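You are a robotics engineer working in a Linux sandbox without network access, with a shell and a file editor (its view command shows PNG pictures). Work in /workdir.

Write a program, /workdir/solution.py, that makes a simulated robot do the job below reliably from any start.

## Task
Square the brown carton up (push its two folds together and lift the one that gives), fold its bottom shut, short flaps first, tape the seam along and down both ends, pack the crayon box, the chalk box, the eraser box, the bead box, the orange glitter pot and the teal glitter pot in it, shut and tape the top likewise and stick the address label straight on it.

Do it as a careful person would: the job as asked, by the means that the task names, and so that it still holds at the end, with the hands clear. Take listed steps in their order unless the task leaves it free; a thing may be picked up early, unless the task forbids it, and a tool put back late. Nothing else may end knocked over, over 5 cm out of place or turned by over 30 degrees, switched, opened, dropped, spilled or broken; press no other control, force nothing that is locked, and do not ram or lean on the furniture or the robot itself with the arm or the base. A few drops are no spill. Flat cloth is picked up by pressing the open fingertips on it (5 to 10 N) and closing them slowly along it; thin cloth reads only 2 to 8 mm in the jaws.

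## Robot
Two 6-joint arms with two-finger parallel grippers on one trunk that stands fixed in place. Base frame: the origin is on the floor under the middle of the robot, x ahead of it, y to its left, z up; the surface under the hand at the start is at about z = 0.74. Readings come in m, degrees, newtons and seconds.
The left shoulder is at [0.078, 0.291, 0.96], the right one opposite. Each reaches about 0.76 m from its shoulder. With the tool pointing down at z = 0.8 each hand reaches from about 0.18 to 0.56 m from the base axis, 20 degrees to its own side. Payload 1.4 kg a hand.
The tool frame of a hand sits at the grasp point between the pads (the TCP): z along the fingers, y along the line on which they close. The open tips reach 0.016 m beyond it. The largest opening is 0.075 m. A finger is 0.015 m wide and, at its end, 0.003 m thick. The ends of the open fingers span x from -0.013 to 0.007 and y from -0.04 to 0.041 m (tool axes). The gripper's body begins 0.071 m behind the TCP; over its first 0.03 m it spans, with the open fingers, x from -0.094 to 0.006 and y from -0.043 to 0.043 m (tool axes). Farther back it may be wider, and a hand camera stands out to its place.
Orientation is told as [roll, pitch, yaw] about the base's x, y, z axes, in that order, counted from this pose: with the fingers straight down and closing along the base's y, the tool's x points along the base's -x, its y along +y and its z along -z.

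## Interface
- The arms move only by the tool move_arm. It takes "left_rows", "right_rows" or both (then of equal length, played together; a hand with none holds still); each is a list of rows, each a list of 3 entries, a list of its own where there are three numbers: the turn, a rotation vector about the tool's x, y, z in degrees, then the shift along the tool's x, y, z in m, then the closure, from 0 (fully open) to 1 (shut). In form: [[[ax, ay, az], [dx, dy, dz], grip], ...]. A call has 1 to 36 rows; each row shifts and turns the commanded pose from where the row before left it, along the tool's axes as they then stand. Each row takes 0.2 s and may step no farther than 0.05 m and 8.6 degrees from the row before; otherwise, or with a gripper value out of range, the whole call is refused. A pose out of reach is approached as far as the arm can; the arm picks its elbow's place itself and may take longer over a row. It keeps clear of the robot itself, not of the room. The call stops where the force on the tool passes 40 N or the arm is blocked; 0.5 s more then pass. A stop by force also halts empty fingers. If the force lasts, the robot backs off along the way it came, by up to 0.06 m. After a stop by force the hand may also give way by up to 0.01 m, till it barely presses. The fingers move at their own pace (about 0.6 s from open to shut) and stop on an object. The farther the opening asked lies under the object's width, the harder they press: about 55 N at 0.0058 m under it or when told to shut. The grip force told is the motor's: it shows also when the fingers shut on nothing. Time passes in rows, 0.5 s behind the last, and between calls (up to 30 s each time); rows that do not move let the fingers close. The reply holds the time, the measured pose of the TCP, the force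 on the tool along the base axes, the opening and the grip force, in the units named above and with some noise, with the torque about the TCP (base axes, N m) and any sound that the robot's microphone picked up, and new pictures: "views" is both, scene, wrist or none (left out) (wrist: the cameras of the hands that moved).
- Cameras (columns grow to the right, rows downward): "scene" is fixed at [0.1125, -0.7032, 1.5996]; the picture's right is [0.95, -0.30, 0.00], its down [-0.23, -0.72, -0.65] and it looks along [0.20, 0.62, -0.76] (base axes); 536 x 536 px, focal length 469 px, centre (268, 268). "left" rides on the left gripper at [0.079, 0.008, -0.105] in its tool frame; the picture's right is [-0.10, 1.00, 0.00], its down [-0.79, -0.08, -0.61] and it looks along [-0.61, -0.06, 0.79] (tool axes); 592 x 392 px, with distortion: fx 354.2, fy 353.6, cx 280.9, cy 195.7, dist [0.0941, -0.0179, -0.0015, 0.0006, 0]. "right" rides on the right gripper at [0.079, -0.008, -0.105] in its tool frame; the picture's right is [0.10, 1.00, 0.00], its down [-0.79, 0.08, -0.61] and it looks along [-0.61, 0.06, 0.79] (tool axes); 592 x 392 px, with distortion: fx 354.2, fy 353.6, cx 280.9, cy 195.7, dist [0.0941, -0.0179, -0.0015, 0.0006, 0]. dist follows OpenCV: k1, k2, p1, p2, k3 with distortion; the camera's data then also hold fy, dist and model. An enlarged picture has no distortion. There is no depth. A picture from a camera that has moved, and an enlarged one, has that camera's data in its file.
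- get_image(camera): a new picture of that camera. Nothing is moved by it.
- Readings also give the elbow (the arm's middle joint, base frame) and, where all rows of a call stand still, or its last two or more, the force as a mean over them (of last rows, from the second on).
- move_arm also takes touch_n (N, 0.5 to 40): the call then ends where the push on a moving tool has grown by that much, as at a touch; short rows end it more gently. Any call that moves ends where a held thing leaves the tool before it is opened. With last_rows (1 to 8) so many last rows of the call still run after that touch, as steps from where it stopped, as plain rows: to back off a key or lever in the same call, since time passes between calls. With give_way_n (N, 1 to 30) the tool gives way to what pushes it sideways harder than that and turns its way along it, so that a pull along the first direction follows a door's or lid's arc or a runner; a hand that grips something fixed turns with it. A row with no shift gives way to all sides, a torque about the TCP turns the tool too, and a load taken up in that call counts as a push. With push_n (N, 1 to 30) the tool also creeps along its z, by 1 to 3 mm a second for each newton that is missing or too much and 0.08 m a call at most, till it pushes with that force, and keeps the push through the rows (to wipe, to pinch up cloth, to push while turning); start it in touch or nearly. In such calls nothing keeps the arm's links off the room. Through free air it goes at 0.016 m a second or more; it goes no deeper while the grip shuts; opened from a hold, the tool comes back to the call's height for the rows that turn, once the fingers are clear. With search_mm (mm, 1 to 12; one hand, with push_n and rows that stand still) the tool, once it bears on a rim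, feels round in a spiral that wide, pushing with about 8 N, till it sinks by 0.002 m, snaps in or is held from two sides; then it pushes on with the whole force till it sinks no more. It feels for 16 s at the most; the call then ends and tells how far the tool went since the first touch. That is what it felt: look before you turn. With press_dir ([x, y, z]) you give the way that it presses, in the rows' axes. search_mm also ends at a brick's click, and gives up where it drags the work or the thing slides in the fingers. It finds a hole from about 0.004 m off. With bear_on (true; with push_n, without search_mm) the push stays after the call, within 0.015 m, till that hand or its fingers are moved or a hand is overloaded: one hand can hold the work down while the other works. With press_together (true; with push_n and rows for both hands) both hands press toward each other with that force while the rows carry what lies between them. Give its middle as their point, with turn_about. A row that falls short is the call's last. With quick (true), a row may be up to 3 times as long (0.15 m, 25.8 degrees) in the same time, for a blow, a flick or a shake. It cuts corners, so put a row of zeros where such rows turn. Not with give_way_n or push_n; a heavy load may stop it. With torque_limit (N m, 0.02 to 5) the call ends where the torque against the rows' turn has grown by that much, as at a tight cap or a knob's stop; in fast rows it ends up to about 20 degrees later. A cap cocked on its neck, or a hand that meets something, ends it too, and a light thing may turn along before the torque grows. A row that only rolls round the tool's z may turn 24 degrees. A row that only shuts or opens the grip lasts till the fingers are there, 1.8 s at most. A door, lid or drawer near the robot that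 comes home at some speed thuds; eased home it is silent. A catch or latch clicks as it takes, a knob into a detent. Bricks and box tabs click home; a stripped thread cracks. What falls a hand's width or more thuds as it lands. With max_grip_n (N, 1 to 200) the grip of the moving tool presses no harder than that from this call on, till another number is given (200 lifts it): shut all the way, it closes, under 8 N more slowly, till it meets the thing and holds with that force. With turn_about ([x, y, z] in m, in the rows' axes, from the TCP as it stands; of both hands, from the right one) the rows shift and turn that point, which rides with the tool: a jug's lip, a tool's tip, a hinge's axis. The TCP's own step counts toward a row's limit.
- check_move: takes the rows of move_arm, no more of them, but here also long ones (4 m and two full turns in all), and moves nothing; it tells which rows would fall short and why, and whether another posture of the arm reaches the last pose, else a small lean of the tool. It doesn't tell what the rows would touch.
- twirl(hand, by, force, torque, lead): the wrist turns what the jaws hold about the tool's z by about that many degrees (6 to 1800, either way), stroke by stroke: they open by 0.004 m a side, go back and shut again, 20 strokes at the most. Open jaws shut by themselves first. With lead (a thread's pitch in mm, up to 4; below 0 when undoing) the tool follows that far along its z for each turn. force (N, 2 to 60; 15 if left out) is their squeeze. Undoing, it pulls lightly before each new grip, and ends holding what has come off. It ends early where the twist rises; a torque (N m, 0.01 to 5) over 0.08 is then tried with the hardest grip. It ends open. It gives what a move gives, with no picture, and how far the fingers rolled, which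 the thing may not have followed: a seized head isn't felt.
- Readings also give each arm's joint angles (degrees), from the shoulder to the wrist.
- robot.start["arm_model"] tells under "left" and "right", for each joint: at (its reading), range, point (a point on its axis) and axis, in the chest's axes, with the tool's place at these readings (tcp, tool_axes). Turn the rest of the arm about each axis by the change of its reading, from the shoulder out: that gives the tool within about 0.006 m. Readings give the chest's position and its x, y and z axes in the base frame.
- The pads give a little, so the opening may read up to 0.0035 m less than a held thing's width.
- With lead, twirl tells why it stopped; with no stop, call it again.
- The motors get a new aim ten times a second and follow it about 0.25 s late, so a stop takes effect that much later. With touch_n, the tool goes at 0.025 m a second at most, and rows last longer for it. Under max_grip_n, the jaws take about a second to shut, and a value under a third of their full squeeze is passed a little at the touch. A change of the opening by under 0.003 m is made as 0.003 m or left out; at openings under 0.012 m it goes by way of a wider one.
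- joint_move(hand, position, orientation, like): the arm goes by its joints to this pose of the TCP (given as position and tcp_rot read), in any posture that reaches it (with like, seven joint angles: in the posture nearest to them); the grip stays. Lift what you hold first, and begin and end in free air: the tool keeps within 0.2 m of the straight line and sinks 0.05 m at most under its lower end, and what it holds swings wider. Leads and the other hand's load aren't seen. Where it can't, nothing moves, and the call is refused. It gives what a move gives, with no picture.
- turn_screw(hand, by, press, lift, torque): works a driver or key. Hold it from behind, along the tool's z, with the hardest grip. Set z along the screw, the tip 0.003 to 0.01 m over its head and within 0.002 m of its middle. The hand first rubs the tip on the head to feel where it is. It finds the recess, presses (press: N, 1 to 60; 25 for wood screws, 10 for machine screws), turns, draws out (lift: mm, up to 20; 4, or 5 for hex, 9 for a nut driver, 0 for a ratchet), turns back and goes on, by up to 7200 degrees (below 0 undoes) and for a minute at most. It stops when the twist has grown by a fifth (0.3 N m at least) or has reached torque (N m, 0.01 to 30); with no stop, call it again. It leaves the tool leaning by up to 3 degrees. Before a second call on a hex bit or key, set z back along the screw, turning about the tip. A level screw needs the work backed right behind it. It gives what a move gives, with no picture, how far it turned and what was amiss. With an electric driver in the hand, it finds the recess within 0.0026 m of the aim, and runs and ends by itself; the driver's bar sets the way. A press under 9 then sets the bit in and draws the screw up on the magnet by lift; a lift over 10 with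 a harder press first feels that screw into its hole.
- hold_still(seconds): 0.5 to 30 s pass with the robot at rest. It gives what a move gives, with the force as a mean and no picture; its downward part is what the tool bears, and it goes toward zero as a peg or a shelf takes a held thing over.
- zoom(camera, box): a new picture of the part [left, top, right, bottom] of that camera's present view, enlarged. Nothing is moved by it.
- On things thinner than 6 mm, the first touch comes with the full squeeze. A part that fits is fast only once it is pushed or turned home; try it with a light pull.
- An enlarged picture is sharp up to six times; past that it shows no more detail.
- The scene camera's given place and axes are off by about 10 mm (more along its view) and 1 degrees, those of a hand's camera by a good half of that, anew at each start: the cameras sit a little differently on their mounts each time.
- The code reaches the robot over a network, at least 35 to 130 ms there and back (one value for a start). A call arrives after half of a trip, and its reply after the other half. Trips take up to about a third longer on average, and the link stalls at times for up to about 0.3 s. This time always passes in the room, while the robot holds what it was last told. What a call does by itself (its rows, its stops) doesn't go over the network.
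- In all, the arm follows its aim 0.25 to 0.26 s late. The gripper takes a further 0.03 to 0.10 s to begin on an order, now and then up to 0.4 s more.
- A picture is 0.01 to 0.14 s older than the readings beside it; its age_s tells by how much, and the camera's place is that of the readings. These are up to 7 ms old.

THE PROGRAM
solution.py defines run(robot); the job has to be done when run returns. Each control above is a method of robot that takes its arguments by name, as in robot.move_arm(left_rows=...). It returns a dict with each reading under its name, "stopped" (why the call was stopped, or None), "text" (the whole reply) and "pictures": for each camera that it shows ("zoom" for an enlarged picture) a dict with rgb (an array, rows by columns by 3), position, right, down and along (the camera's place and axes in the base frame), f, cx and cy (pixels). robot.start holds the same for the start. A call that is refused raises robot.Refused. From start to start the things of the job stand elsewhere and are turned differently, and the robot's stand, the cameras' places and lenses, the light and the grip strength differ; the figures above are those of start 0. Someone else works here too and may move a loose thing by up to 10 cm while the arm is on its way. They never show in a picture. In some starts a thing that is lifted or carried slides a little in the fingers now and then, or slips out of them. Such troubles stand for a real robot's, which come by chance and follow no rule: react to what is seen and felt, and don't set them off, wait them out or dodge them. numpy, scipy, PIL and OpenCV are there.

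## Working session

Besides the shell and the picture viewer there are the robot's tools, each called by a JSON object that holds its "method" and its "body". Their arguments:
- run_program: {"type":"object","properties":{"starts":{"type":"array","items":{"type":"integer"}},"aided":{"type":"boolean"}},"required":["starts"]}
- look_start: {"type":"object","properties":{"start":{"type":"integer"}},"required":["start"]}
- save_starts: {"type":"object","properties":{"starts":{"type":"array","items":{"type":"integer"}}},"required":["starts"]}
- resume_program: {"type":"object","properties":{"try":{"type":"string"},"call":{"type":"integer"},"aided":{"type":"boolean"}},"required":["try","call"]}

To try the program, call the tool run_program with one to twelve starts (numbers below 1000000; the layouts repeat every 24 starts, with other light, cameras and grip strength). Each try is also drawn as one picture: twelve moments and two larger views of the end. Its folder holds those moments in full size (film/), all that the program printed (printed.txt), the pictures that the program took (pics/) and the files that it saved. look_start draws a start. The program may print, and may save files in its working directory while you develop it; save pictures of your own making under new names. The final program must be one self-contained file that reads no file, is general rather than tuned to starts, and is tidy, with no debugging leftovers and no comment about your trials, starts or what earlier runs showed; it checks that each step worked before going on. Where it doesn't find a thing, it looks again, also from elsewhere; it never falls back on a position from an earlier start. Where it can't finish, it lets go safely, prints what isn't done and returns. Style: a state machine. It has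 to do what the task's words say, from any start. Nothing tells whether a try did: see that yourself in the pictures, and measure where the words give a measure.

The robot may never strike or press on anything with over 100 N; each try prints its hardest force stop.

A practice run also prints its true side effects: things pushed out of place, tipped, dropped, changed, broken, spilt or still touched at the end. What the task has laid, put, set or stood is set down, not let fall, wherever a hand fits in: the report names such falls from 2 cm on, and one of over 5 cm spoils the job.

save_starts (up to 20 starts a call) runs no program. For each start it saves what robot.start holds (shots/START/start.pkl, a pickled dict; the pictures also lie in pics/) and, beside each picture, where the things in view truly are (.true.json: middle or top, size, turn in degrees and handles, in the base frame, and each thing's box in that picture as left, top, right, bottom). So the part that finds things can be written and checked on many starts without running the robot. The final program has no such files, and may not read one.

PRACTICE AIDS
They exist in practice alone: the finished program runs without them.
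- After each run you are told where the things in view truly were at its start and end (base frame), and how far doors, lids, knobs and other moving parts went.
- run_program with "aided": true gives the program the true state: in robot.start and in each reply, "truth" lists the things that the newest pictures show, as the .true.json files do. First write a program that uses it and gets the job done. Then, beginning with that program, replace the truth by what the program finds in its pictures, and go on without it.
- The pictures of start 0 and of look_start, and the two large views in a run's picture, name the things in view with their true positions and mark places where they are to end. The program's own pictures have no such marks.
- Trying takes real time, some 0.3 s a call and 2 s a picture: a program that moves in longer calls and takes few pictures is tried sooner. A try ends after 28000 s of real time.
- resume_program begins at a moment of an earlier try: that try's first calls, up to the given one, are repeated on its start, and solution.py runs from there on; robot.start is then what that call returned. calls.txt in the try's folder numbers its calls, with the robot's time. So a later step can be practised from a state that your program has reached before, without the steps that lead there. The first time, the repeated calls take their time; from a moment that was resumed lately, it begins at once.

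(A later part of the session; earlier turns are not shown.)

```bash
cd /workdir; dev/l.sh 3 0.62 | cut -c1-200 | grep -v "Kb:" | head -36
```

```text
/workdir/runs/108_start14
  attitudes (17,17,15,18,15) (-15,-85,-50) (17,-94,-31)
  attitudes (18,21,29,21,21) (48,82,-31) (48,82,-31)
#293 t566 0 l (446,59,861) e(-6,-2,-10) r(1,2,0) f(-6,-9,0) w0 F15 L(-10,9,-9) | r (364,-77,873) e(8,-1,1) r(0,-2,-2) f(7,11,-1) w0 F14 L(18,-9,-27)
   gap 159 in carton (-64,78,0) (-69,-80,12) turn -0 y (49,87,0)
#295 t567 15 l (432,68,894) e(-8,-1,-19) r(2,1,-1) f(-7,-6,3) w0 F14 L(-10,9,10) | r (356,-67,934) e(12,1,21) r(2,-5,-1) f(7,13,-4) w0 F11 L(-10,-9,10)
   gap 160 in carton (-63,79,4) (-69,-81,13) turn 12 y (45,87,-19)
#297 t569 32 l (420,77,927) e(-7,-1,-18) r(2,2,-1) f(-6,-6,3) w0 F12 L(-10,9,10) | r (341,-57,967) e(10,2,22) r(2,-6,0) f(8,14,-5) w0 F11 L(-10,-9,10)
   gap 160 in carton (-64,79,6) (-70,-81,11) turn 28 y (48,85,-21)
#299 t570 44 l (411,84,946) e(-6,-2,-15) r(1,2,-1) f(-6,-6,3) w0 F14 L(-10,9,10) | r (331,-50,982) e(10,2,21) r(2,-5,-1) f(8,14,-4) w0 F11 L(-10,-9,10)
   gap 160 in carton (-64,79,9) (-71,-81,11) turn 44 y (48,86,-18)
#301 t571 54 l (404,89,960) e(-5,-2,-15) r(1,2,-1) f(-6,-6,2) w0 F12 L(-10,9,10) | r (323,-45,991) e(10,1,17) r(2,-4,-1) f(8,14,-4) w0 F10 L(-10,-9,10)
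   gap 160 in carton (-65,79,8) (-71,-81,10) turn 45 y (49,86,-16)
#303 t573 54.1 l (403,90,960) e(-6,-1,-14) r(2,2,-1) f(-5,-6,2) w0 F12 L(-10,9,10) | r (323,-46,989) e(10,1,15) r(2,-3,-1) f(7,13,-3) w0 F10 L(-10,-9,10)
   gap 160 in carton (-65,79,8) (-70,-81,10) turn 45 y (49,86,-15)
#305 t574 66 l (412,77,955) e(-15,-1,-8) r(1,4,-2) f(0,-11,3) w0 F14 L(-10,9,-10) | r (342,-66,959) e(11,-7,-3) r(-1,-1,-3) f(4,9,1) w0 F13 L(10,-9,-10)
   gap 160 in carton (-97,79,-47) (-106,-81,-56) turn 75 y (37,93,1)
#307 t576 78 l (420,29,958) e(-41,-24,23) r(-5,7,-7) f(3,-5,0) w0 F5 L(10,9,-10) | r (380,-74,961) e(14,9,26) r(2,-6,0) f(0,-1,1) w0 F4 L(10,-9,-10)
   gap 111 in carton (-108,47,-69) (-113,-63,-84) turn 90 y (24,97,2)
Traceback (most recent call last):
  File "solution.py", line 2983, in run
    experiment(job, job.body)
    ~~~~~~~~~~^^^^^^^^^^^^^^^
  File "solution.py", line 3007, in experiment
    turn_over(body, job.carton); snap('end')
    ~~~~~~~~~^^^^^^^^^^^^^^^^^^
  File "solution.py", line 1779, in turn_over
    body.move(left[k], right[k], speed=.08); dbg(angles[k])
                                             ~~~^^^^^^^^^^^
  File "solution.py", line 3005, in dbg
    if norm(b.left.tip - b.right.tip) < .148: raise RuntimeError('slip')
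                                              ^^^^^^^^^^^^^^^^^^^^^^^^^^
RuntimeError: slip

end #308 t576 wall 37 ['pack the crayon box', 'pack the chalk box', 'pack the eraser box', 'pack the bead box', 'pack the orange glitter pot', 'pack the teal glitter pot', 'fold the top shut and tape 
```

```bash
cd /workdir; cat src/g5_pack.py | sed -n 1,175p; sed -i 's/body.move(\[-12 \* inward\] \* 2, \[12 \* inward\] \* 2)/body.move([-7 * inward] * 2, [7 * inward] * 2)/' src/g4_turn.py
```

```text
# ---------------------------------------------------------------- packing
#
# The hand with its camera is nearly as long as the carton. It lays the flat boxes in the far half, leaning
# far over and wholly inside, and stands the pots at the near end with its camera outside the near flap.

Good = namedtuple("Good", "size goes_to tilts")
Grip = namedtuple("Grip", "turn along height tilt skew lean")
FLOOR, DIVIDE = -.040, .004
GENTLE = 12
GOODS = {"crayon box": Good(vec(.092, .052, .02), vec(.047, -.027, 0), (34, 46)),
         "chalk box": Good(vec(.084, .044, .024), vec(.051, .031, 0), (34, 46)),
         "eraser box": Good(vec(.07, .045, .028), vec(.058, -.025, .02), (34, 46)),
         "bead box": Good(vec(.06, .04, .03), vec(.062, .03, .024), (34, 46)),
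         "orange glitter pot": Good(vec(.038, .038, .042), vec(-.07, -.027, 0), (-6, 14)),
         "teal glitter pot": Good(vec(.038, .038, .042), vec(-.07, .027, 0), (-6, 14))}


def is_round(good):
    return good.size[0] == good.size[1]


def solid(good, place):
    return block(place, good.size * vec(-.5, -.5, 0), good.size * vec(.5, .5, 1))


def rim(good):
    """Points round the bottom and the top of a thing."""
    if is_round(good):
        return np.array([vec(cos(a) / 2, sin(a) / 2, z) for a in range(0, 360, 45) for z in (0, 1)]) * good.size
    return corners_of(solid(good, BASE))


def gripping(grip):
    """The tool pose of a grip in the thing's frame. Closing jaws take the skew and the lean out of it."""
    return tip_at(rot(Z, grip.turn) @ vec(grip.along, 0, grip.height),
                  rot(Z, grip.turn + grip.skew) @ rot(X, grip.lean) @ pointing(0, grip.tilt))


def section(good, grip):
    """How much of the opening a thing takes up."""
    width = good.size[1] if grip.turn % 180 == 0 else good.size[0]
    return width / cos(grip.skew) + .015 * abs(sin(grip.skew))


def grips(good, to_pack):
    """All grips on a thing, or only those in which it can be packed."""
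    length, _, height = good.size
    if is_round(good):
        return [Grip(turn, 0, .028 if tilt < 30 else .024, tilt, 0, 0)
                for turn in range(0, 360, 10) for tilt in range(0, 29 if to_pack else 57, 4)]
    ends = [length / 2 - .02] + ([] if to_pack else [0, .024 - length / 2])
    options = [Grip(turn, along, height / 2 - .003 + .0003 * abs(lean), tilt, skew, lean)
               for turn in range(0, 360, 180 if to_pack else 90) for along in (ends if turn % 180 == 0 else [0])
               for tilt in range(26 if to_pack else 2, 51, 4) for skew in range(-30, 31, 6) for lean in range(-12, 13, 6)]
    return [grip for grip in options if section(good, grip) < .065]


def best_grip(body, name, place, to_pack):
    """The best grip on a thing where it lies, and the room that it leaves."""
    good = GOODS[name]
    options = grips(good, to_pack)
    around = [part for key, thing in body.things.items() if key != name for part in getattr(thing, "panels", [thing])]
    poses = stack([place @ gripping(grip) for grip in options])
    rooms = np.min([body.ease("left", poses.shifted(up * Z), around, width=opening(good), touched=[TABLE_TOP])
                    for up in (0, .06)], 0)
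    liked = np.mean(good.tilts)
    best = np.argmin(crowding(rooms[:, None], 12) + [
        .5 * abs(grip.tilt - liked) + .03 * grip.skew ** 2 + .15 * grip.lean ** 2 for grip in options])
    log("  grip", name, to_pack, options[best], round(rooms[best]))
    return options[best], rooms[best]


def opening(good):
    return min(good.size[1] + .028, WIDEST)


def over_good(body, name, place, grip):
    good = GOODS[name]
    body.approach("left", (place @ gripping(grip)).shifted(.06 * Z), closure(max(opening(good), section(good, grip) + .02)), 0)


def pick(body, name, place, grip):
    """From above a thing, take it up gently; tell whether the jaws hold it."""
    good, arm = GOODS[name], body.left
    pose = place @ gripping(grip)
    width = section(good, grip._replace(skew=0))
    body.move(left=pose.shifted((good.size[2] - grip.height + .008) * Z), speed=.1)
    body.settle("left")
    body.move(left=pose, speed=.06)
    body.settle("left", tries=1)
    body.shut("left", GENTLE)
    arms("shut", ["left"])
    del body.things[name]
    grip = grip._replace(skew=0, lean=0, height=grip.height + (arm.tip - pose @ TIP)[2])
    arm.carry(gripping(grip).inverse(), np.c_[rim(good), np.full(len(rim(good)), .002)], .4, good.size[2] / 2 * Z)
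    body.move(left=pose.shifted(.08 * Z), speed=.1)
    return abs(arm.width - width) < .006


def release(body, pose):
    arm = body.left
    body.move(left=pose, speed=.05)
    body.settle("left", tries=1)
    arm.carry()
    body.move(left=[closure(arm.width + .014)] * 3, max_grip_n=200)


def set_aside(body, name, places):
    """Put the held thing down at the best of these places, turned so that it can be taken up for packing."""
    good, arm = GOODS[name], body.left
    tool = arm.held.inverse()
    turn = heading(tool.R[:, 1]) - 90
    places = [level(x, y, TABLE, heading((x - .06, y - .3)) + swing - turn) for x, y in places for swing in (-30, 0, 30)]
    again = gripping(Grip(turn, good.size[0] / 2 - .02, good.size[2] / 2, np.mean(good.tilts), 0, 0))
    around = body.solids[1:]
    rooms = np.transpose([body.ease("left", stack([place @ pose for place in places]).shifted(up * Z), around, width=WIDEST)
                          for pose, up in ((tool, 0), (tool, .08), (again, 0))])
    best = np.argmin(crowding(rooms, 22) + [20 * norm(place.p - arm.tip) for place in places])
    place = places[best]
    log("  aside", place.p, round(place.yaw), ints(rooms[best]))
    body.travel("left", (place @ tool).shifted(.08 * Z))
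    body.move(left=(place @ tool).shifted(.015 * Z), speed=.1)
    body.settle("left")
    release(body, place @ tool)
    body.things[name] = solid(good, place)
    body.move(left=arm.aimed.shifted(.07 * Z), speed=.1)
    return place


def way_in(body, carton, good):
    """Tool poses from the held thing's place in the carton up to above the flaps."""
    arm, sides = body.left, carton.walls + carton.flaps_up(None)
    points = arm.held @ rim(good)
    middle = points.mean(0)
    turns = np.array([rot(Z, swing) @ rot(X, lean) @ pointing(0, tilt) for swing in range(-12, 13, 4)
                      for lean in range(-16, 17, 4) for tilt in np.linspace(*good.tilts, 5)])
    lowest = (turns @ (points - middle).T)[:, 2].min(1)
    tilted = np.degrees(np.arccos((turns @ arm.held.R)[:, 2, 2].clip(-1, 1)))
    shifts = vec(*[(x, y, z) for x in np.arange(-.012, .013, .003) for y in (-.006, -.003, 0, .003, .006)
                   for z in (np.arange(0, .03, .004) if is_round(good) else [0])])
    places = (good.goes_to + FLOOR * Z - lowest[:, None] * Z - turns @ middle)[:, None] + shifts
    poses = Pose(carton.pose @ places.reshape(-1, 3), carton.pose.R @ np.repeat(turns, len(shifts), 0))
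    more = dict(obstacles=sides, width=arm.width + .014)
    rooms = body.ease("left", poses, **more)
    across = places[:, :, 1:2] + (turns @ points.T)[:, None, 1]
    over_the_middle = np.maximum(np.sign(good.goes_to[1]) * (DIVIDE - across), 0).max(-1)
    best = np.argmin(crowding(rooms[:, None], 13) + (.08 * tilted[:, None] ** 2 + (1500 * over_the_middle) ** 2
                                                     + np.abs(shifts) @ vec(300, 300, 2500)).ravel())
    way = [Pose(poses.p[best], poses.R[best])]
    log("  in", ints(1000 * carton.pose.local(way[0] @ TIP)), "room", round(rooms[best]), "tilted", round(tilted[best // len(shifts)]), "up", shifts[best % len(shifts)], "over %.0f yaw %.0f" % (1000 * over_the_middle.ravel()[best], wrap(heading((turns[best // len(shifts)] @ arm.held.R)[:, 0]), 180)), ints(100 * turns[best // len(shifts)][:, 2]))
    steps = vec(*[(x / 1000, y / 1000, .024) for x in range(-12, 13, 3) for y in range(-12, 13, 3)] * 2)
    tilts = np.repeat([0, 4], len(steps) // 2)
    while (way[-1] @ points)[:, 2].min() < carton.hinge(LEFT).p[2] + FLAP + .02:
        ahead = [tip_at(way[-1] @ TIP + part * steps @ carton.pose.R.T, Rotation.from_rotvec(
            -part * tilts[:, None] * carton.pose.R[:, 1], degrees=True).as_matrix() @ way[-1].R) for part in (1, .5, 1.5)]
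        rooms = np.min([body.ease("left", poses, **more) for poses in ahead], 0)
        best = np.argmin(crowding(rooms[:, None], 24) + 300 * np.abs(steps).sum(1) + 2 * tilts)
        way.append(Pose(ahead[0].p[best], ahead[0].R[best]))
    return way


def put_in(body, carton, name):
    """Set the held thing down in the carton."""
    way = way_in(body, carton, GOODS[name])
    body.travel("left", way[-1].shifted(.015 * Z))
    body.move(left=way[-1], speed=.08)
    body.settle("left"); dbg("above")
    body.move(left=way[-2:0:-1], speed=.06); dbg("in")
    release(body, way[0]); dbg("let go")
    body.move(left=way[1:], speed=.08)
```

```bash
cd /workdir; cat > dev/y7.py <<'E'
def show(t):
    arms(t); b = SPY.job.body
    c = b.look(SPY.job.carton.pose.p, .25); F = true_frame(None)
    if F is not None: log('   gap %.0f' % (1000 * norm(b.left.tip - b.right.tip)), 'in carton', ints(1000 * F.local(b.left.tip)), ints(1000 * F.local(b.right.tip)), 'turn %.0f' % angle_of(F.R[2, 2], -F.R[2, 0]), 'y', ints(100 * F.R[:, 1]))
    if norm(b.left.tip - b.right.tip) < .148: keep(c, t); raise RuntimeError('slip')
def dbg(t):
    b = SPY.job.body
    if t in (32, 44): show(t)
    if t == 54:
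        for k in range(4): show('still'); b.wait(1.5)
        x = SPY.job.carton.pose.R[:, 0]
        for name, d in (('up', .02 * Z), ('fwd', .02 * x), ('fwd', .02 * x), ('down', -.015 * Z), ('back', -.02 * x)):
            b.move(b.left.aimed.shifted(d), b.right.aimed.shifted(d), speed=.08); show(name)
    if t > 54: show(t)
def experiment(job, body):
    turn_over(body, job.carton); snap('end')
E
dev/b.sh dev/y7.py runs/104_start14/ck_0285_turn.pkl
```

```text
resume: runs/104_start14/ck_0285_turn.pkl
```

{"method": "resume_program", "body": {"try": "104_start14", "call": 285, "aided": true}}

```text
start 14: the program ran to its end; ended at 582 s after 26 calls; force stops 0; side effects: none; picture: runs/109_start14/film.png
truly, at the start (base frame, m): brown carton middle [0.458, 0.111, 0.742], turned -97.0 degrees; crayon box middle [0.397, 0.357, 0.75], turned -139.0 degrees; brown carton inside top [0.419, 0.116, 0.818], turned -97.0 degrees; chalk box middle [0.515, 0.395, 0.752], turned -133.0 degrees; eraser box middle [0.652, 0.281, 0.754], turned -88.0 degrees; bead box middle [0.668, 0.488, 0.755], turned 157.0 degrees; orange glitter pot middle [0.612, 0.379, 0.761], turned -89.0 degrees; teal glitter pot middle [0.458, 0.507, 0.761], turned 27.0 degrees; address label middle [0.58, -0.406, 0.815], turned -89.0 degrees; brown carton back bottom flap middle [0.357, -0.027, 0.751], turned to 0.0 degrees (shut 90.0, open 0.0); brown carton back wall middle [0.44, -0.037, 0.751], turned to 178.0 degrees (shut 90.0, open 0.0); brown carton front bottom flap middle [0.375, 0.122, 0.742], turned to 0.0 degrees (shut 90.0, open 0.0); brown carton left bottom flap middle [0.383, 0.151, 0.748], turned to 0.0 degrees (shut 90.0, open 0.0); brown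 carton left wall middle [0.462, 0.141, 0.748], turned to 2.0 degrees (shut 90.0, open 0.0); brown carton back top flap middle [0.523, -0.048, 0.751], turned to 0.0 degrees (shut 90.0, open 0.0); brown carton front top flap middle [0.542, 0.101, 0.742], turned to 0.0 degrees (shut 90.0, open 0.0)
truly, at the end (base frame, m): brown carton middle [0.457, -0.096, 0.856], turned 167.0 degrees; crayon box middle [0.397, 0.357, 0.75], turned -139.0 degrees; chalk box middle [0.515, 0.395, 0.752], turned -133.0 degrees; eraser box middle [0.652, 0.281, 0.754], turned -88.0 degrees; bead box middle [0.668, 0.488, 0.755], turned 157.0 degrees; orange glitter pot middle [0.612, 0.379, 0.761], turned -89.0 degrees; teal glitter pot middle [0.458, 0.507, 0.761], turned 27.0 degrees; address label middle [0.58, -0.406, 0.815], turned -89.0 degrees; brown carton left top flap middle [0.433, -0.02, 0.985], turned to 1.2 degrees (shut 90.0, open 0.0); brown carton back top flap middle [0.399, 0.066, 0.888], turned to 0.5 degrees (shut 90.0, open 0.0); brown carton front top flap middle [0.381, -0.086, 0.888], turned to 1.3 degrees (shut 90.0, open 0.0); brown carton left wall middle [0.507, -0.028, 0.955], turned to 87.8 degrees (shut 90.0, open 0.0); brown carton back wall middle [0.476, 0.057, 0.856], turned to 92.2 degrees (shut 90.0, open 0.0); brown carton left bottom flap middle [0.531, -0.031, 0.904], turned to 89.9 degrees (shut 90.0, open 0.0); brown carton back bottom flap middle [0.513, 0.014, 0.838], turned to 90.2 degrees (shut 90.0, open 0.0); brown carton right top flap middle [0.354, -0.002, 0.788], turned to 0.6 degrees (shut 90.0, open 0.0)
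truly, parts that move: brown carton back bottom flap turns from 90 (shut) to 0 (open) degrees: 0 at the start, 0 to 90.2 on the way, 90.2 at the end; brown carton back wall turns from 90 (shut) to 0 (open) degrees: 178 at the start, 92.2 to 178 on the way, 92.2 at the end; brown carton front bottom flap turns from 90 (shut) to 0 (open) degrees: 0 at the start, 0 to 90.2 on the way, 90.2 at the end; brown carton left bottom flap turns from 90 (shut) to 0 (open) degrees: 0 at the start, 0 to 89.9 on the way, 89.9 at the end; brown carton left wall turns from 90 (shut) to 0 (open) degrees: 2 at the start, 2 to 87.8 on the way, 87.8 at the end; brown carton back top flap turns from 90 (shut) to 0 (open) degrees: 0 at the start, -0.3 to 0.5 on the way, 0.5 at the end; brown carton front top flap turns from 90 (shut) to 0 (open) degrees: 0 at the start, 0 to 1.5 on the way, 1.3 at the end; brown carton left top flap turns from 90 (shut) to 0 (open) degrees: -0 at the start, -0 to 1.2 on the way, 1.2 at the end
failed: meError('slip')
                                                          ^^^^^^^^^^^^^^^^^^^^^^^^^^
RuntimeError: slip

state turn todo 9
```

```bash
cd /workdir; dev/l.sh 3 0.62 | cut -c1-200 | grep -v "Kb:" | head -44
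```

```text
/workdir/runs/109_start14
  attitudes (17,17,15,18,15) (-15,-85,-50) (17,-94,-31)
  attitudes (18,21,29,21,21) (48,82,-31) (48,82,-31)
#295 t568 32 l (420,76,933) e(-6,-2,-12) r(1,2,-1) f(-3,-3,1) w0 F8 L(-10,9,10) | r (336,-58,954) e(6,0,9) r(1,-3,-1) f(5,10,-3) w0 F7 L(-10,-9,10)
   gap 160 in carton (-60,79,14) (-69,-80,10) turn 27 y (47,87,-12)
#297 t569 44 l (413,82,955) e(-4,-3,-6) r(0,1,-1) f(-4,-2,1) w0 F9 L(-10,9,10) | r (328,-53,969) e(7,-1,8) r(1,-2,-1) f(6,12,-4) w0 F7 L(-10,-9,10)
   gap 160 in carton (-62,79,18) (-66,-81,7) turn 48 y (48,87,-11)
#299 t570 still l (405,88,966) e(-3,-3,-8) r(0,2,-1) f(-4,-2,1) w0 F9 L(-10,9,10) | r (318,-46,979) e(4,0,5) r(1,-2,-1) f(5,10,-3) w0 F7 L(-10,-9,10)
   gap 161 in carton (-65,79,19) (-61,-81,7) turn 75 y (49,87,-12)
#301 t573 still l (404,88,966) e(-4,-3,-8) r(0,2,-1) f(-3,-3,1) w0 F10 L(-10,9,10) | r (318,-47,977) e(5,0,3) r(0,-1,-1) f(4,8,-2) w0 F6 L(-10,-9,10)
   gap 161 in carton (-73,79,23) (-61,-80,6) turn 74 y (47,87,-17)
#303 t575 still l (404,88,966) e(-5,-2,-8) r(0,2,-1) f(-3,-3,1) w0 F9 L(-10,9,10) | r (318,-47,978) e(5,0,4) r(0,-1,-1) f(4,8,-2) w0 F8 L(-10,-9,10)
   gap 161 in carton (-73,79,23) (-61,-80,6) turn 74 y (46,87,-17)
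#305 t577 still l (404,89,966) e(-5,-2,-8) r(0,2,-1) f(-3,-3,1) w0 F9 L(-10,9,10) | r (318,-46,978) e(5,0,4) r(0,-1,-1) f(4,9,-2) w0 F7 L(-10,-9,10)
   gap 161 in carton (-73,79,23) (-61,-80,6) turn 74 y (46,87,-17)
#308 t580 up l (405,89,985) e(-3,-2,-10) r(1,2,-1) f(-3,-3,1) w0 F4 L(-10,-9,10) | r (319,-46,1001) e(6,0,7) r(1,-3,-1) f(3,6,-2) w0 F5 L(-10,-9,10)
   gap 161 in carton (-72,80,23) (-63,-80,7) turn 73 y (47,86,-19)
#310 t582 fwd l (410,69,997) e(-15,-10,3) r(0,3,-2) f(-2,-1,1) w0 F8 L(10,-9,10) | r (337,-57,999) e(7,0,5) r(0,-2,-1) f(-1,0,1) w0 F4 L(10,-9,10)
   gap 146 in carton (-106,80,-112) (-93,-57,-159) turn 111 y (18,98,2)
Traceback (most recent call last):
  File "solution.py", line 2983, in run
    experiment(job, job.body)
    ~~~~~~~~~~^^^^^^^^^^^^^^^
  File "solution.py", line 3014, in experiment
    turn_over(body, job.carton); snap('end')
    ~~~~~~~~~^^^^^^^^^^^^^^^^^^
  File "solution.py", line 1779, in turn_over
    body.move(left[k], right[k], speed=.08); dbg(angles[k])
                                             ~~~^^^^^^^^^^^
  File "solution.py", line 3011, in dbg
    b.move(b.left.aimed.shifted(d), b.right.aimed.shifted(d), speed=.08); show(name)
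                                                                          ~~~~^^^^^^
  File "solution.py", line 3003, in show
    if norm(b.left.tip - b.right.tip) < .148: keep(c, t); raise RuntimeError('slip')
                                                          ^^^^^^^^^^^^^^^^^^^^^^^^^^
RuntimeError: slip

end #311 t582 wall 47 ['pack the crayon box', 'pack the chalk box', 'pack the eraser box', 'pack the bead box', 'pack the orange glitter pot', 'pack the teal glitter pot', 'fold the top shut and tape 
```

```bash
cd /workdir; python3 - <<'E'
s=open('dev/y7.py').read()
s=s.replace("""def experiment(job, body):
""","""def experiment(job, body):
    for k in range(3):
        if job.take('crayon box', True): break
    arms('taken'); P = body.left.aimed
    for d in (.05 * X, -.05 * X, .05 * Y, 0 * X): body.move(left=P.shifted(d)); arms('carried', ['left'])
    job.put_aside(); body.park('left')
""").replace("for k in range(4): show('still'); b.wait(1.5)","show('still')")
open('dev/y7.py','w').write(s)
E
dev/b.sh dev/y7.py runs/104_start14/ck_0285_turn.pkl
```

```text
resume: runs/104_start14/ck_0285_turn.pkl
```

{"method": "resume_program", "body": {"try": "104_start14", "call": 285, "aided": true}}

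```text
start 14: the program ran to its end; ended at 616 s after 49 calls; force stops 0; side effects: none; picture: runs/110_start14/film.png
truly, at the start (base frame, m): brown carton middle [0.458, 0.111, 0.742], turned -97.0 degrees; crayon box middle [0.397, 0.357, 0.75], turned -139.0 degrees; brown carton inside top [0.419, 0.116, 0.818], turned -97.0 degrees; chalk box middle [0.515, 0.395, 0.752], turned -133.0 degrees; eraser box middle [0.652, 0.281, 0.754], turned -88.0 degrees; bead box middle [0.668, 0.488, 0.755], turned 157.0 degrees; orange glitter pot middle [0.612, 0.379, 0.761], turned -89.0 degrees; teal glitter pot middle [0.458, 0.507, 0.761], turned 27.0 degrees; address label middle [0.58, -0.406, 0.815], turned -89.0 degrees; brown carton back bottom flap middle [0.357, -0.027, 0.751], turned to 0.0 degrees (shut 90.0, open 0.0); brown carton back wall middle [0.44, -0.037, 0.751], turned to 178.0 degrees (shut 90.0, open 0.0); brown carton front bottom flap middle [0.375, 0.122, 0.742], turned to 0.0 degrees (shut 90.0, open 0.0); brown carton left bottom flap middle [0.383, 0.151, 0.748], turned to 0.0 degrees (shut 90.0, open 0.0); brown carton left wall middle [0.462, 0.141, 0.748], turned to 2.0 degrees (shut 90.0, open 0.0); brown carton back top flap middle [0.523, -0.048, 0.751], turned to 0.0 degrees (shut 90.0, open 0.0); brown carton front top flap middle [0.542, 0.101, 0.742], turned to 0.0 degrees (shut 90.0, open 0.0)
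truly, at the end (base frame, m): brown carton middle [0.328, -0.083, 0.848], turned 38.0 degrees; crayon box middle [0.417, 0.359, 0.75], turned -171.0 degrees; chalk box middle [0.515, 0.395, 0.752], turned -133.0 degrees; eraser box middle [0.652, 0.281, 0.754], turned -88.0 degrees; bead box middle [0.668, 0.488, 0.755], turned 157.0 degrees; orange glitter pot middle [0.612, 0.379, 0.761], turned -89.0 degrees; teal glitter pot middle [0.458, 0.507, 0.761], turned 27.0 degrees; address label middle [0.58, -0.406, 0.815], turned -89.0 degrees; brown carton left wall middle [0.386, -0.038, 0.955], turned to 87.8 degrees (shut 90.0, open 0.0); brown carton left top flap middle [0.337, 0.025, 0.955], turned to 0.1 degrees (shut 90.0, open 0.0); brown carton back top flap middle [0.399, 0.077, 0.849], turned to 0.7 degrees (shut 90.0, open 0.0); brown carton front bottom flap middle [0.387, -0.095, 0.85], turned to 90.2 degrees (shut 90.0, open 0.0); brown carton front top flap middle [0.278, -0.016, 0.848], turned to 1.3 degrees (shut 90.0, open 0.0); brown carton back wall middle [0.45, 0.011, 0.849], turned to 92.2 degrees (shut 90.0, open 0.0); brown carton back bottom flap middle [0.448, -0.048, 0.847], turned to 90.2 degrees (shut 90.0, open 0.0); brown carton right top flap middle [0.344, 0.03, 0.742], turned to 1.1 degrees (shut 90.0, open 0.0)
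truly, parts that move: brown carton back bottom flap turns from 90 (shut) to 0 (open) degrees: 0 at the start, 0 to 90.2 on the way, 90.2 at the end; brown carton back wall turns from 90 (shut) to 0 (open) degrees: 178 at the start, 92.2 to 178 on the way, 92.2 at the end; brown carton front bottom flap turns from 90 (shut) to 0 (open) degrees: 0 at the start, 0 to 90.2 on the way, 90.2 at the end; brown carton left bottom flap turns from 90 (shut) to 0 (open) degrees: 0 at the start, 0 to 89.9 on the way, 89.9 at the end; brown carton left wall turns from 90 (shut) to 0 (open) degrees: 2 at the start, 2 to 87.8 on the way, 87.8 at the end; brown carton back top flap turns from 90 (shut) to 0 (open) degrees: 0 at the start, 0 to 0.7 on the way, 0.7 at the end; brown carton front top flap turns from 90 (shut) to 0 (open) degrees: 0 at the start, 0 to 1.5 on the way, 1.3 at the end; brown carton left top flap turns from 90 (shut) to 0 (open) degrees: -0 at the start, -0 to 0.1 on the way, 0.1 at the end
failed: meError('slip')
                                                          ^^^^^^^^^^^^^^^^^^^^^^^^^^
RuntimeError: slip

state turn todo 9
```

```bash
cd /workdir; dev/l.sh 3 0.62 | cut -c1-200 | grep -v "Kb:" | head -50
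```

```text
/workdir/runs/110_start14
  grip crayon box True Grip(turn=0, along=np.float64(0.026), height=np.float64(0.007), tilt=38, skew=0, lean=0) 34
   #289 crayon box (392,356) 41 o0.34 c1.15 s0.36 err (-5,-1) 0
#298 t565 shut l (412,373,746) e(2,0,-1) r(0,-1,0) f(4,1,-6) w52 F3 L(17,-7,-25)
#299 t567 taken l (414,372,825) e(3,-1,-2) r(0,-1,0) f(-4,-2,5) w52 F4 L(-10,-9,10) | r (126,-604,931) e(-6,-2,-3) r(0,1,0) f(0,1,1) w50 F5 L(-10,9,10)
#300 t568 carried l (463,375,829) e(2,2,2) r(0,-1,0) f(-3,-2,4) w52 F5 L(10,-9,10)
#301 t569 carried l (357,371,821) e(-4,-2,-6) r(0,2,0) f(3,2,-4) w52 F5 L(-10,9,-10)
#302 t571 carried l (407,425,826) e(-4,2,0) r(0,1,1) f(3,1,-3) w52 F5 L(10,-9,-10)
#303 t572 carried l (415,372,826) e(4,-1,-1) r(-1,0,-1) f(-5,-2,8) w52 F5 L(-10,9,10)
  aside [0.41 0.36 0.74] 10 (24,39,24)
  attitudes (17,17,15,18,15) (-15,-85,-50) (17,-94,-31)
  attitudes (18,21,29,21,21) (48,82,-31) (48,82,-31)
#325 t610 32 l (422,75,940) e(-5,-4,-5) r(0,2,-1) f(-3,-3,1) w0 F10 L(-10,9,10) | r (337,-61,951) e(7,-2,6) r(1,-3,-1) f(5,9,-4) w0 F8 L(-10,-9,10)
   gap 160 in carton (-73,79,25) (-80,-80,16) turn 22 y (48,87,-10)
#327 t611 44 l (412,81,956) e(-5,-4,-5) r(0,2,-1) f(-3,-2,1) w0 F9 L(-10,9,10) | r (327,-55,965) e(6,-3,4) r(0,-2,-1) f(6,12,-4) w0 F7 L(-10,-9,10)
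   gap 160 in carton (-75,79,28) (-79,-81,14) turn 30 y (47,87,-12)
#329 t613 still l (402,88,969) e(-6,-3,-5) r(0,2,-1) f(-3,-3,1) w0 F11 L(-10,9,10) | r (319,-48,979) e(5,-2,5) r(0,-2,-1) f(5,10,-3) w0 F7 L(-10,-9,10)
   gap 161 in carton (-76,79,28) (-77,-81,13) turn 42 y (46,88,-13)
#331 t614 up l (404,89,992) e(-5,-2,-2) r(0,2,-1) f(-2,-4,1) w0 F4 L(-10,-9,10) | r (319,-48,1000) e(6,-2,6) r(1,-2,-2) f(2,4,-1) w0 F5 L(-10,-9,10)
   gap 161 in carton (-97,79,27) (-77,-80,14) turn 82 y (47,86,-18)
#333 t615 fwd l (408,68,1003) e(-17,-12,9) r(-1,4,-2) f(0,-2,0) w0 F8 L(10,-9,10) | r (331,-55,998) e(2,2,4) r(0,-2,-1) f(-2,-5,3) w0 F4 L(10,-9,10)
   gap 145 in carton (-153,82,-70) (-150,-55,-20) turn 90 y (79,61,2)
Traceback (most recent call last):
  File "solution.py", line 2983, in run
    experiment(job, job.body)
    ~~~~~~~~~~^^^^^^^^^^^^^^^
  File "solution.py", line 3019, in experiment
    turn_over(body, job.carton); snap('end')
    ~~~~~~~~~^^^^^^^^^^^^^^^^^^
  File "solution.py", line 1779, in turn_over
    body.move(left[k], right[k], speed=.08); dbg(angles[k])
                                             ~~~^^^^^^^^^^^
  File "solution.py", line 3011, in dbg
    b.move(b.left.aimed.shifted(d), b.right.aimed.shifted(d), speed=.08); show(name)
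                                                                          ~~~~^^^^^^
  File "solution.py", line 3003, in show
    if norm(b.left.tip - b.right.tip) < .148: keep(c, t); raise RuntimeError('slip')
                                                          ^^^^^^^^^^^^^^^^^^^^^^^^^^
RuntimeError: slip

end #334 t615 wall 82 ['pack the crayon box', 'pack the chalk box', 'pack the eraser box', 'pack the bead box', 'pack the orange glitter pot', 'pack the teal glitter pot', 'fold the top shut and tape 
```

```bash
cd /workdir; cat dev/off.py | head -60; cat src/*.py > tmp/lib.py
```

```text
import sys,json,glob,pickle; sys.path.insert(0,'/workdir/tmp')
from lib import *
np.set_printoptions(precision=3, suppress=True, linewidth=200)
class FakeRobot:
    def __init__(s,n=12): s.start=pickle.load(open('/workdir/shots/%d/start.pkl'%n,'rb'))
def fake_body():
    b=Body(FakeRobot())
    for h,a in b.arms.items(): a.q=a.aim=a.angles(PARK[h])
    return b
def truth(n):
    T={}
    for f in sorted(glob.glob('/workdir/shots/%d/pics/*.true.json'%n)):
        j=json.load(open(f))
        for t in (j['things'] if isinstance(j,dict) else j): T[t['name']]=t
    return T
def log(*a): print(*a)
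def ints(v): return '(' + ','.join('%d' % round(x) for x in v) + ')'
import lib; lib.log=log
def why(b,h,poses,obstacles=(),width=None):
    out=[]
    for P in poses:
        q=b.arms[h].angles(P); m,r=b.arms[h].balls(q[None],width); s='j%s:%.0f'%(ints(q),room_in_joints(q))
        if len(obstacles):
            d=np.array([distance_to(o,m[0])-r for o in obstacles]); k=np.unravel_index(d.argmin(),d.shape); s+=' o%d b%d %.0f'%(k[0],k[1],1000*d.min())
        out.append(s)
    print('   ',' | '.join(out))
lib.ints=ints; lib.dbg=lib.arms=lambda *a,**k: None
EDGE={0:.18,1:.25,2:.20,3:.26,4:.33,5:.31,6:.30,7:.29,8:.27,9:.26,10:.27,11:.34,12:.24,13:.20,14:.30,15:.31,16:.22,17:.38,18:.31,19:.19,20:.30,21:.30,22:.2,23:.21}
def work_spot_of(n):
    x=float(np.clip(.47,EDGE[n]+.125,max(EDGE[n]+.30,.45))); return x,-.05-.5*max(x-.47,0),-38
def flat_truth(T):
    if 'brown carton' in T: t=T['brown carton']; return level(*t['centre'][:2],TABLE,t['yaw'])@level(.0732,0,0,0)
    t=T['brown carton back wall']; return level(*t['centre'][:2],TABLE,heading(t['axis'])+90)@level(-.0765,0,0,0)
```

```bash
cd /workdir; cat > dev/t50.py <<'E'
from off import *
import zlib
src=open('/workdir/dev/devlib.py').read()
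exec(src[src.index('def unpack_state'):src.index('def begin')])
def load(ck):
    calls,packed,truth=pickle.loads(zlib.decompress(open(ck,'rb').read()))
    job=unpack_state(packed); body=job.eyes.body=job.body; body.left,body.right=body.arms['left'],body.arms['right']; return job,body
if __name__=='__main__':
    job,body=load('/workdir/runs/104_start14/ck_0285_turn.pkl')
    rows=[]
    def send(steps,options):
        for h,r in steps.items():
            a=body.arms[h]
            for pose,a.grip,a.aim,a.lead,a.bias,a.force in r: a.sent=pose
            a.q=a.aim
        if len(steps)==2:
            for k in range(len(steps['left'])): rows.append([joint_angles(h,steps[h][k][0]) for h in HANDS]+[steps[h][k][2] for h in HANDS])
            rows.extend([rows[-1]]*3)
    body.send=send; body.settle=lambda *a,**k: None
    marks={}
    def dbg(t): marks[len(rows)]=t
    lib.dbg=dbg
    turn_over(body,job.carton)
    F=FRICTION*STIFFNESS; kd=np.radians(vec(5,5,5,1.5,1.5,1.5))
    q=[rows[0][2].copy(),rows[0][3].copy()]; dt=.002; prev=rows[0]
    for n,r in enumerate(rows):
        Ns=[]
        J=[levers(h,q[i],TIP) for i,h in enumerate(HANDS)]; q0=[a.copy() for a in q]; t0=[body.arms[h].pose_at(q[i])@TIP for i,h in enumerate(HANDS)]
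        for s in range(100):
            tips=[t0[i]+np.radians(q[i]-q0[i])@J[i] for i in range(2)]
            d=tips[0]-tips[1]; N=max(0,4000*(.1605-norm(d))); Ns.append(N)
            for i in range(2):
                cmd=prev[i]+(r[i]-prev[i])*(s+1)/100
                tau=STIFFNESS*(cmd-q[i])+J[i]@(unit(d)*N*(1 if i==0 else -1)-.43*Z*(N>0))
                q[i]=q[i]+dt*np.sign(tau)*np.maximum(np.abs(tau)-F,0)/kd
        prev=r
        if n in marks: print('--',marks[n])
        if 3<n<62: print(n,'N %.1f..%.1f'%(min(Ns),max(Ns)),'gap %.0f'%(1000*norm(d)),ints(1000*(tips[0]-body.left.pose_at(r[2])@TIP)),ints(1000*(tips[1]-body.right.pose_at(r[3])@TIP)), ints(r[2]), ints(r[3]))
E
cd dev; OMP_NUM_THREADS=1 python3 t50.py
```

```text
  attitudes (17,17,15,18,15) (-15,-85,-50) (17,-94,-31)
  attitudes (18,21,29,21,21) (48,82,-31) (48,82,-31)
4 N 0.0..0.0 gap 167 (0,0,0) (0,0,0) (12,51,73,51,29,2) (14,17,157,-60,47,42)
5 N 0.0..0.0 gap 167 (0,0,0) (0,0,0) (12,51,73,51,29,2) (14,17,157,-60,47,42)
6 N 0.0..0.8 gap 160 (-3,-4,1) (2,1,2) (12,51,73,51,29,2) (14,17,157,-60,47,42)
7 N 0.3..2.9 gap 160 (-3,-4,1) (2,1,2) (12,51,73,51,29,2) (14,17,157,-60,47,42)
8 N 2.9..5.1 gap 159 (-4,-5,1) (3,1,2) (12,51,73,51,29,2) (14,17,157,-60,47,42)
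9 N 5.1..5.3 gap 159 (-4,-5,1) (3,1,2) (12,51,73,51,29,2) (14,17,157,-60,47,42)
10 N 5.3..5.3 gap 159 (-4,-5,1) (3,1,2) (12,51,73,51,29,2) (14,17,157,-60,47,42)
11 N 5.3..5.3 gap 159 (-4,-5,1) (3,1,2) (12,51,73,51,29,2) (14,17,157,-60,47,42)
12 N 5.3..5.3 gap 159 (-4,-5,1) (3,1,2) (12,51,73,51,29,2) (14,17,157,-60,47,42)
-- 0
13 N 5.3..6.0 gap 159 (0,-5,-5) (7,1,0) (11,49,74,53,29,1) (15,12,157,-55,48,42)
14 N 5.2..6.2 gap 159 (1,-3,-6) (9,1,5) (11,47,74,55,29,1) (16,7,157,-51,49,43)
15 N 4.0..6.0 gap 159 (0,-4,-6) (8,1,6) (11,45,74,57,29,0) (17,2,156,-46,50,43)
16 N 4.0..5.7 gap 159 (-3,-3,-1) (5,2,6) (11,45,74,57,29,0) (17,2,156,-46,50,43)
17 N 4.9..5.2 gap 159 (-5,-3,-1) (4,1,4) (11,45,74,57,29,0) (17,2,156,-46,50,43)
18 N 5.0..5.1 gap 159 (-5,-3,0) (4,1,4) (11,45,74,57,29,0) (17,2,156,-46,50,43)
-- 15
19 N 5.0..5.6 gap 159 (-2,-4,-4) (6,0,2) (10,43,75,59,29,0) (18,-2,156,-42,51,44)
20 N 5.0..5.6 gap 159 (-1,-4,-4) (6,1,4) (10,42,75,61,29,-1) (19,-5,156,-39,52,44)
21 N 4.5..5.6 gap 159 (0,-4,-4) (6,1,5) (10,40,75,63,29,-2) (20,-9,155,-35,53,45)
22 N 4.5..5.5 gap 159 (-3,-3,-1) (4,1,6) (10,40,75,63,29,-2) (20,-9,155,-35,53,45)
23 N 5.0..5.2 gap 159 (-5,-3,0) (3,1,4) (10,40,75,63,29,-2) (20,-9,155,-35,53,45)
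24 N 5.0..5.1 gap 159 (-5,-3,0) (4,1,3) (10,40,75,63,29,-2) (20,-9,155,-35,53,45)
-- 32
25 N 5.0..5.4 gap 159 (-2,-5,-2) (5,0,3) (10,39,76,64,29,-2) (21,-11,155,-32,54,45)
26 N 5.1..5.4 gap 159 (-1,-5,-3) (5,1,4) (9,37,76,66,29,-3) (22,-14,155,-30,55,46)
27 N 4.8..5.4 gap 159 (-4,-4,0) (3,1,5) (9,37,76,66,29,-3) (22,-14,155,-30,55,46)
28 N 5.1..5.2 gap 159 (-5,-3,0) (3,1,3) (9,37,76,66,29,-3) (22,-14,155,-30,55,46)
29 N 5.1..5.1 gap 159 (-5,-3,0) (3,0,3) (9,37,76,66,29,-3) (22,-14,155,-30,55,46)
-- 44
30 N 5.1..5.3 gap 159 (-3,-4,-2) (5,0,2) (9,36,77,67,29,-4) (23,-16,154,-27,56,46)
31 N 5.2..5.3 gap 159 (-2,-5,-2) (5,1,4) (9,35,77,68,29,-4) (25,-18,154,-25,57,47)
32 N 5.0..5.3 gap 159 (-4,-4,0) (3,1,4) (9,35,77,68,29,-4) (25,-18,154,-25,57,47)
33 N 5.1..5.1 gap 159 (-5,-4,1) (3,1,3) (9,35,77,68,29,-4) (25,-18,154,-25,57,47)
34 N 5.0..5.1 gap 159 (-5,-4,1) (3,0,3) (9,35,77,68,29,-4) (25,-18,154,-25,57,47)
-- 54
35 N 5.0..5.6 gap 159 (-15,2,0) (2,1,3) (9,34,82,59,27,3) (22,-15,153,-27,55,46)
36 N 5.6..5.9 gap 159 (-18,3,-2) (3,0,0) (9,32,87,48,26,10) (20,-12,153,-29,52,45)
37 N 5.1..5.6 gap 159 (-10,-1,-2) (5,-2,0) (9,32,87,48,26,10) (20,-12,153,-29,52,45)
38 N 4.9..5.2 gap 159 (-7,-2,0) (5,-1,2) (9,32,87,48,26,10) (20,-12,153,-29,52,45)
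39 N 4.9..4.9 gap 159 (-6,-3,0) (4,0,2) (9,32,87,48,26,10) (20,-12,153,-29,52,45)
-- 66
40 N 4.9..5.7 gap 159 (-12,0,3) (2,1,2) (9,33,89,41,25,15) (18,-9,152,-30,50,44)
41 N 5.3..5.8 gap 159 (-15,1,1) (1,0,-1) (9,33,91,33,25,21) (16,-6,152,-32,49,43)
42 N 5.3..5.9 gap 159 (-15,1,-1) (2,0,-1) (10,34,93,26,25,26) (14,-3,151,-34,47,41)
43 N 5.6..6.0 gap 159 (-15,1,-3) (2,0,0) (10,35,95,18,25,31) (12,0,150,-35,45,40)
44 N 5.6..5.8 gap 159 (-9,-2,-3) (4,-1,0) (10,35,95,18,25,31) (12,0,150,-35,45,40)
45 N 5.5..5.6 gap 159 (-7,-3,-2) (4,-1,1) (10,35,95,18,25,31) (12,0,150,-35,45,40)
46 N 5.4..5.4 gap 159 (-6,-3,-2) (3,0,1) (10,35,95,18,25,31) (12,0,150,-35,45,40)
-- 78
47 N 5.4..6.1 gap 159 (-13,0,-3) (1,1,2) (11,35,97,8,25,38) (10,3,149,-36,44,39)
48 N 6.0..6.2 gap 159 (-16,1,-6) (2,0,1) (11,36,100,-1,26,44) (9,6,148,-37,43,38)
49 N 6.2..6.3 gap 159 (-16,1,-8) (2,0,2) (11,38,101,-10,27,50) (7,8,146,-38,41,37)
50 N 5.9..6.4 gap 159 (-10,-2,-6) (4,-1,1) (11,38,101,-10,27,50) (7,8,146,-38,41,37)
51 N 5.7..5.8 gap 159 (-7,-3,-3) (4,-1,1) (11,38,101,-10,27,50) (7,8,146,-38,41,37)
52 N 5.6..5.7 gap 159 (-7,-3,-3) (3,-1,1) (11,38,101,-10,27,50) (7,8,146,-38,41,37)
-- 88
53 N 5.6..6.3 gap 159 (-11,1,-5) (2,2,3) (12,40,97,-9,28,52) (5,10,144,-36,39,36)
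54 N 5.9..6.1 gap 159 (-9,0,-2) (1,2,2) (13,43,93,-8,28,53) (3,13,140,-33,38,34)
55 N 5.8..6.2 gap 159 (-6,-3,-2) (3,0,1) (13,43,93,-8,28,53) (3,13,140,-33,38,34)
56 N 5.7..5.8 gap 159 (-6,-4,-3) (3,0,1) (13,43,93,-8,28,53) (3,13,140,-33,38,34)
57 N 5.7..5.7 gap 159 (-6,-4,-3) (2,0,1) (13,43,93,-8,28,53) (3,13,140,-33,38,34)
-- 98
58 N 5.7..6.0 gap 159 (-9,-1,-2) (0,3,1) (14,46,88,-7,29,54) (2,15,137,-31,36,32)
59 N 5.9..6.1 gap 159 (-9,-1,-1) (0,3,1) (14,49,83,-6,29,54) (0,17,134,-29,35,31)
60 N 5.8..6.1 gap 159 (-6,-4,-2) (3,0,1) (14,49,83,-6,29,54) (0,17,134,-29,35,31)
61 N 5.8..5.9 gap 159 (-6,-4,-3) (2,0,0) (14,49,83,-6,29,54) (0,17,134,-29,35,31)
-- 108
-- 120
-- 140
-- 160
-- 180
```

```bash
cd /workdir; cat > dev/y7.py <<'E'
def show(t):
    b = SPY.job.body
    c = b.look(SPY.job.carton.pose.p, .25); F = true_frame(None)
    if F is not None: log(t, 'gap %.1f' % (1000 * norm(b.left.tip - b.right.tip)), ints(1000 * F.local(b.left.tip)), ints(1000 * F.local(b.right.tip)), 'turn %.0f' % angle_of(F.R[2, 2], -F.R[2, 0]), 'y', ints(100 * F.R[:, 1]), 'strain', ints(10 * b.left.strain), ints(10 * b.right.strain), 'q', ints(10 * b.left.q), ints(10 * b.right.q))
    if norm(b.left.tip - b.right.tip) < .148: keep(c, t); raise RuntimeError('slip')
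def dbg(t):
    b = SPY.job.body
    if t in (0, 44): show(t)
    if t == 54:
        b.wait(1); show('still')
        for h in HANDS: keep(b.picture(h), h)
        x = SPY.job.carton.pose.R[:, 0]
        for k in range(14):
            b.move(b.left.aimed.shifted(.003 * x), b.right.aimed.shifted(.003 * x), speed=.08); show(k)
        raise RuntimeError('done')
def experiment(job, body):
    turn_over(body, job.carton); snap('end')
E
dev/b.sh dev/y7.py runs/104_start14/ck_0285_turn.pkl
```

```text
resume: runs/104_start14/ck_0285_turn.pkl
```

{"method": "resume_program", "body": {"try": "104_start14", "call": 285, "aided": true}}

```text
start 14: the program ran to its end; ended at 580 s after 32 calls; force stops 0; side effects: none; picture: runs/111_start14/film.png
truly, at the start (base frame, m): brown carton middle [0.458, 0.111, 0.742], turned -97.0 degrees; crayon box middle [0.397, 0.357, 0.75], turned -139.0 degrees; brown carton inside top [0.419, 0.116, 0.818], turned -97.0 degrees; chalk box middle [0.515, 0.395, 0.752], turned -133.0 degrees; eraser box middle [0.652, 0.281, 0.754], turned -88.0 degrees; bead box middle [0.668, 0.488, 0.755], turned 157.0 degrees; orange glitter pot middle [0.612, 0.379, 0.761], turned -89.0 degrees; teal glitter pot middle [0.458, 0.507, 0.761], turned 27.0 degrees; address label middle [0.58, -0.406, 0.815], turned -89.0 degrees; brown carton back bottom flap middle [0.357, -0.027, 0.751], turned to 0.0 degrees (shut 90.0, open 0.0); brown carton back wall middle [0.44, -0.037, 0.751], turned to 178.0 degrees (shut 90.0, open 0.0); brown carton front bottom flap middle [0.375, 0.122, 0.742], turned to 0.0 degrees (shut 90.0, open 0.0); brown carton left bottom flap middle [0.383, 0.151, 0.748], turned to 0.0 degrees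 (shut 90.0, open 0.0); brown carton left wall middle [0.462, 0.141, 0.748], turned to 2.0 degrees (shut 90.0, open 0.0); brown carton back top flap middle [0.523, -0.048, 0.751], turned to 0.0 degrees (shut 90.0, open 0.0); brown carton front top flap middle [0.542, 0.101, 0.742], turned to 0.0 degrees (shut 90.0, open 0.0)
truly, at the end (base frame, m): brown carton middle [0.534, -0.185, 0.787], turned 142.0 degrees; crayon box middle [0.397, 0.357, 0.75], turned -139.0 degrees; brown carton inside top [0.581, -0.125, 0.748], turned 142.0 degrees; chalk box middle [0.515, 0.395, 0.752], turned -133.0 degrees; eraser box middle [0.652, 0.281, 0.754], turned -88.0 degrees; bead box middle [0.668, 0.488, 0.755], turned 157.0 degrees; orange glitter pot middle [0.612, 0.379, 0.761], turned -89.0 degrees; teal glitter pot middle [0.458, 0.507, 0.761], turned 27.0 degrees; address label middle [0.58, -0.406, 0.815], turned -89.0 degrees; brown carton right top flap middle [0.496, -0.057, 0.867], turned to 1.4 degrees (shut 90.0, open 0.0); brown carton right wall middle [0.495, -0.056, 0.787], turned to 87.7 degrees (shut 90.0, open 0.0); brown carton front top flap middle [0.534, -0.184, 0.871], turned to 1.3 degrees (shut 90.0, open 0.0); brown carton back top flap middle [0.625, -0.061, 0.871], turned to 0.0 degrees (shut 90.0, open 0.0); brown carton right bottom flap middle [0.526, -0.079, 0.746], turned to 89.9 degrees (shut 90.0, open 0.0); brown carton back wall middle [0.625, -0.061, 0.787], turned to 92.3 degrees (shut 90.0, open 0.0); brown carton front bottom flap middle [0.557, -0.155, 0.742], turned to 90.2 degrees (shut 90.0, open 0.0)
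truly, parts that move: brown carton back bottom flap turns from 90 (shut) to 0 (open) degrees: 0 at the start, 0 to 90.2 on the way, 90.2 at the end; brown carton back wall turns from 90 (shut) to 0 (open) degrees: 178 at the start, 92.3 to 178 on the way, 92.3 at the end; brown carton front bottom flap turns from 90 (shut) to 0 (open) degrees: 0 at the start, 0 to 90.2 on the way, 90.2 at the end; brown carton left bottom flap turns from 90 (shut) to 0 (open) degrees: 0 at the start, 0 to 89.9 on the way, 89.9 at the end; brown carton left wall turns from 90 (shut) to 0 (open) degrees: 2 at the start, 2 to 87.7 on the way, 87.7 at the end; brown carton back top flap turns from 90 (shut) to 0 (open) degrees: 0 at the start, -0.4 to 0 on the way, 0 at the end; brown carton front top flap turns from 90 (shut) to 0 (open) degrees: 0 at the start, 0 to 1.5 on the way, 1.3 at the end; brown carton left top flap turns from 90 (shut) to 0 (open) degrees: -0 at the start, -0.4 to -0 on the way, -0.4 at the end
failed: meError('slip')
                                                          ^^^^^^^^^^^^^^^^^^^^^^^^^^
RuntimeError: slip

state turn todo 9
```

```bash
cd /workdir; dev/l.sh 3 0.62 | cut -c1-220 | grep -v "Kb:" | head -22
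```

```text
/workdir/runs/111_start14
  attitudes (17,17,15,18,15) (-15,-85,-50) (17,-94,-31)
  attitudes (18,21,29,21,21) (48,82,-31) (48,82,-31)
0 gap 159.4 (-73,79,3) (-78,-80,11) turn -0 y (49,87,0) strain (20,-13,2,24,-23,7) (11,-1,-19,-29,11,10) q (120,513,746,502,289,26) (141,177,1558,-609,484,421)
44 gap 160.2 (-73,79,23) (-78,-80,15) turn 32 y (48,87,-11) strain (12,-26,21,23,-24,4) (9,-8,-20,2,13,12) q (99,386,757,675,292,-35) (223,-142,1545,-321,560,463)
still gap 160.2 (-74,79,24) (-76,-81,13) turn 46 y (48,87,-11) strain (11,-25,18,24,-22,5) (11,-7,-21,-1,12,12) q (94,362,767,700,291,-48) (242,-182,1538,-275,581,472)
0 gap 160.1 (-75,79,25) (-75,-81,15) turn 46 y (47,87,-12) strain (17,1,-7,24,-22,20) (3,10,-19,-5,-8,-2) q (94,363,765,700,291,-45) (237,-178,1533,-270,573,471)
1 gap 160.7 (-76,79,27) (-76,-81,14) turn 47 y (47,88,-9) strain (19,6,-9,24,-22,19) (2,8,-19,-6,-6,-8) q (94,364,758,700,291,-37) (231,-168,1530,-268,564,466)
2 gap 160.9 (-79,79,28) (-76,-81,14) turn 48 y (49,87,-7) strain (19,12,-9,25,-23,17) (-1,8,-22,-5,-9,-7) q (96,363,749,700,292,-31) (227,-163,1530,-269,561,462)
3 gap 161.3 (-80,79,29) (-75,-82,14) turn 49 y (49,87,-6) strain (18,13,-7,23,-24,16) (0,10,-24,-6,-9,-8) q (99,367,738,703,292,-27) (220,-161,1529,-267,555,460)
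4 gap 161.2 (-86,79,21) (-92,-82,7) turn 54 y (46,89,1) strain (17,12,-4,23,-24,13) (-1,11,-27,-4,-9,-8) q (102,375,725,704,292,-20) (215,-157,1528,-268,549,457)
  #316 t580 move_arm !!  heard: thud
5 gap 144.0 (252,46,-194) (239,-97,-188) turn 180 y (60,80,0) strain (3,12,-7,12,-11,8) (-4,9,-22,-2,-11,-10) q (118,380,719,716,279,-11) (212,-151,1520,-269,545,456)
Traceback (most recent call last):
  File "solution.py", line 2983, in run
    experiment(job, job.body)
    ~~~~~~~~~~^^^^^^^^^^^^^^^
  File "solution.py", line 3015, in experiment
    turn_over(body, job.carton); snap('end')
    ~~~~~~~~~^^^^^^^^^^^^^^^^^^
  File "solution.py", line 1779, in turn_over
    body.move(left[k], right[k], speed=.08); dbg(angles[k])
```

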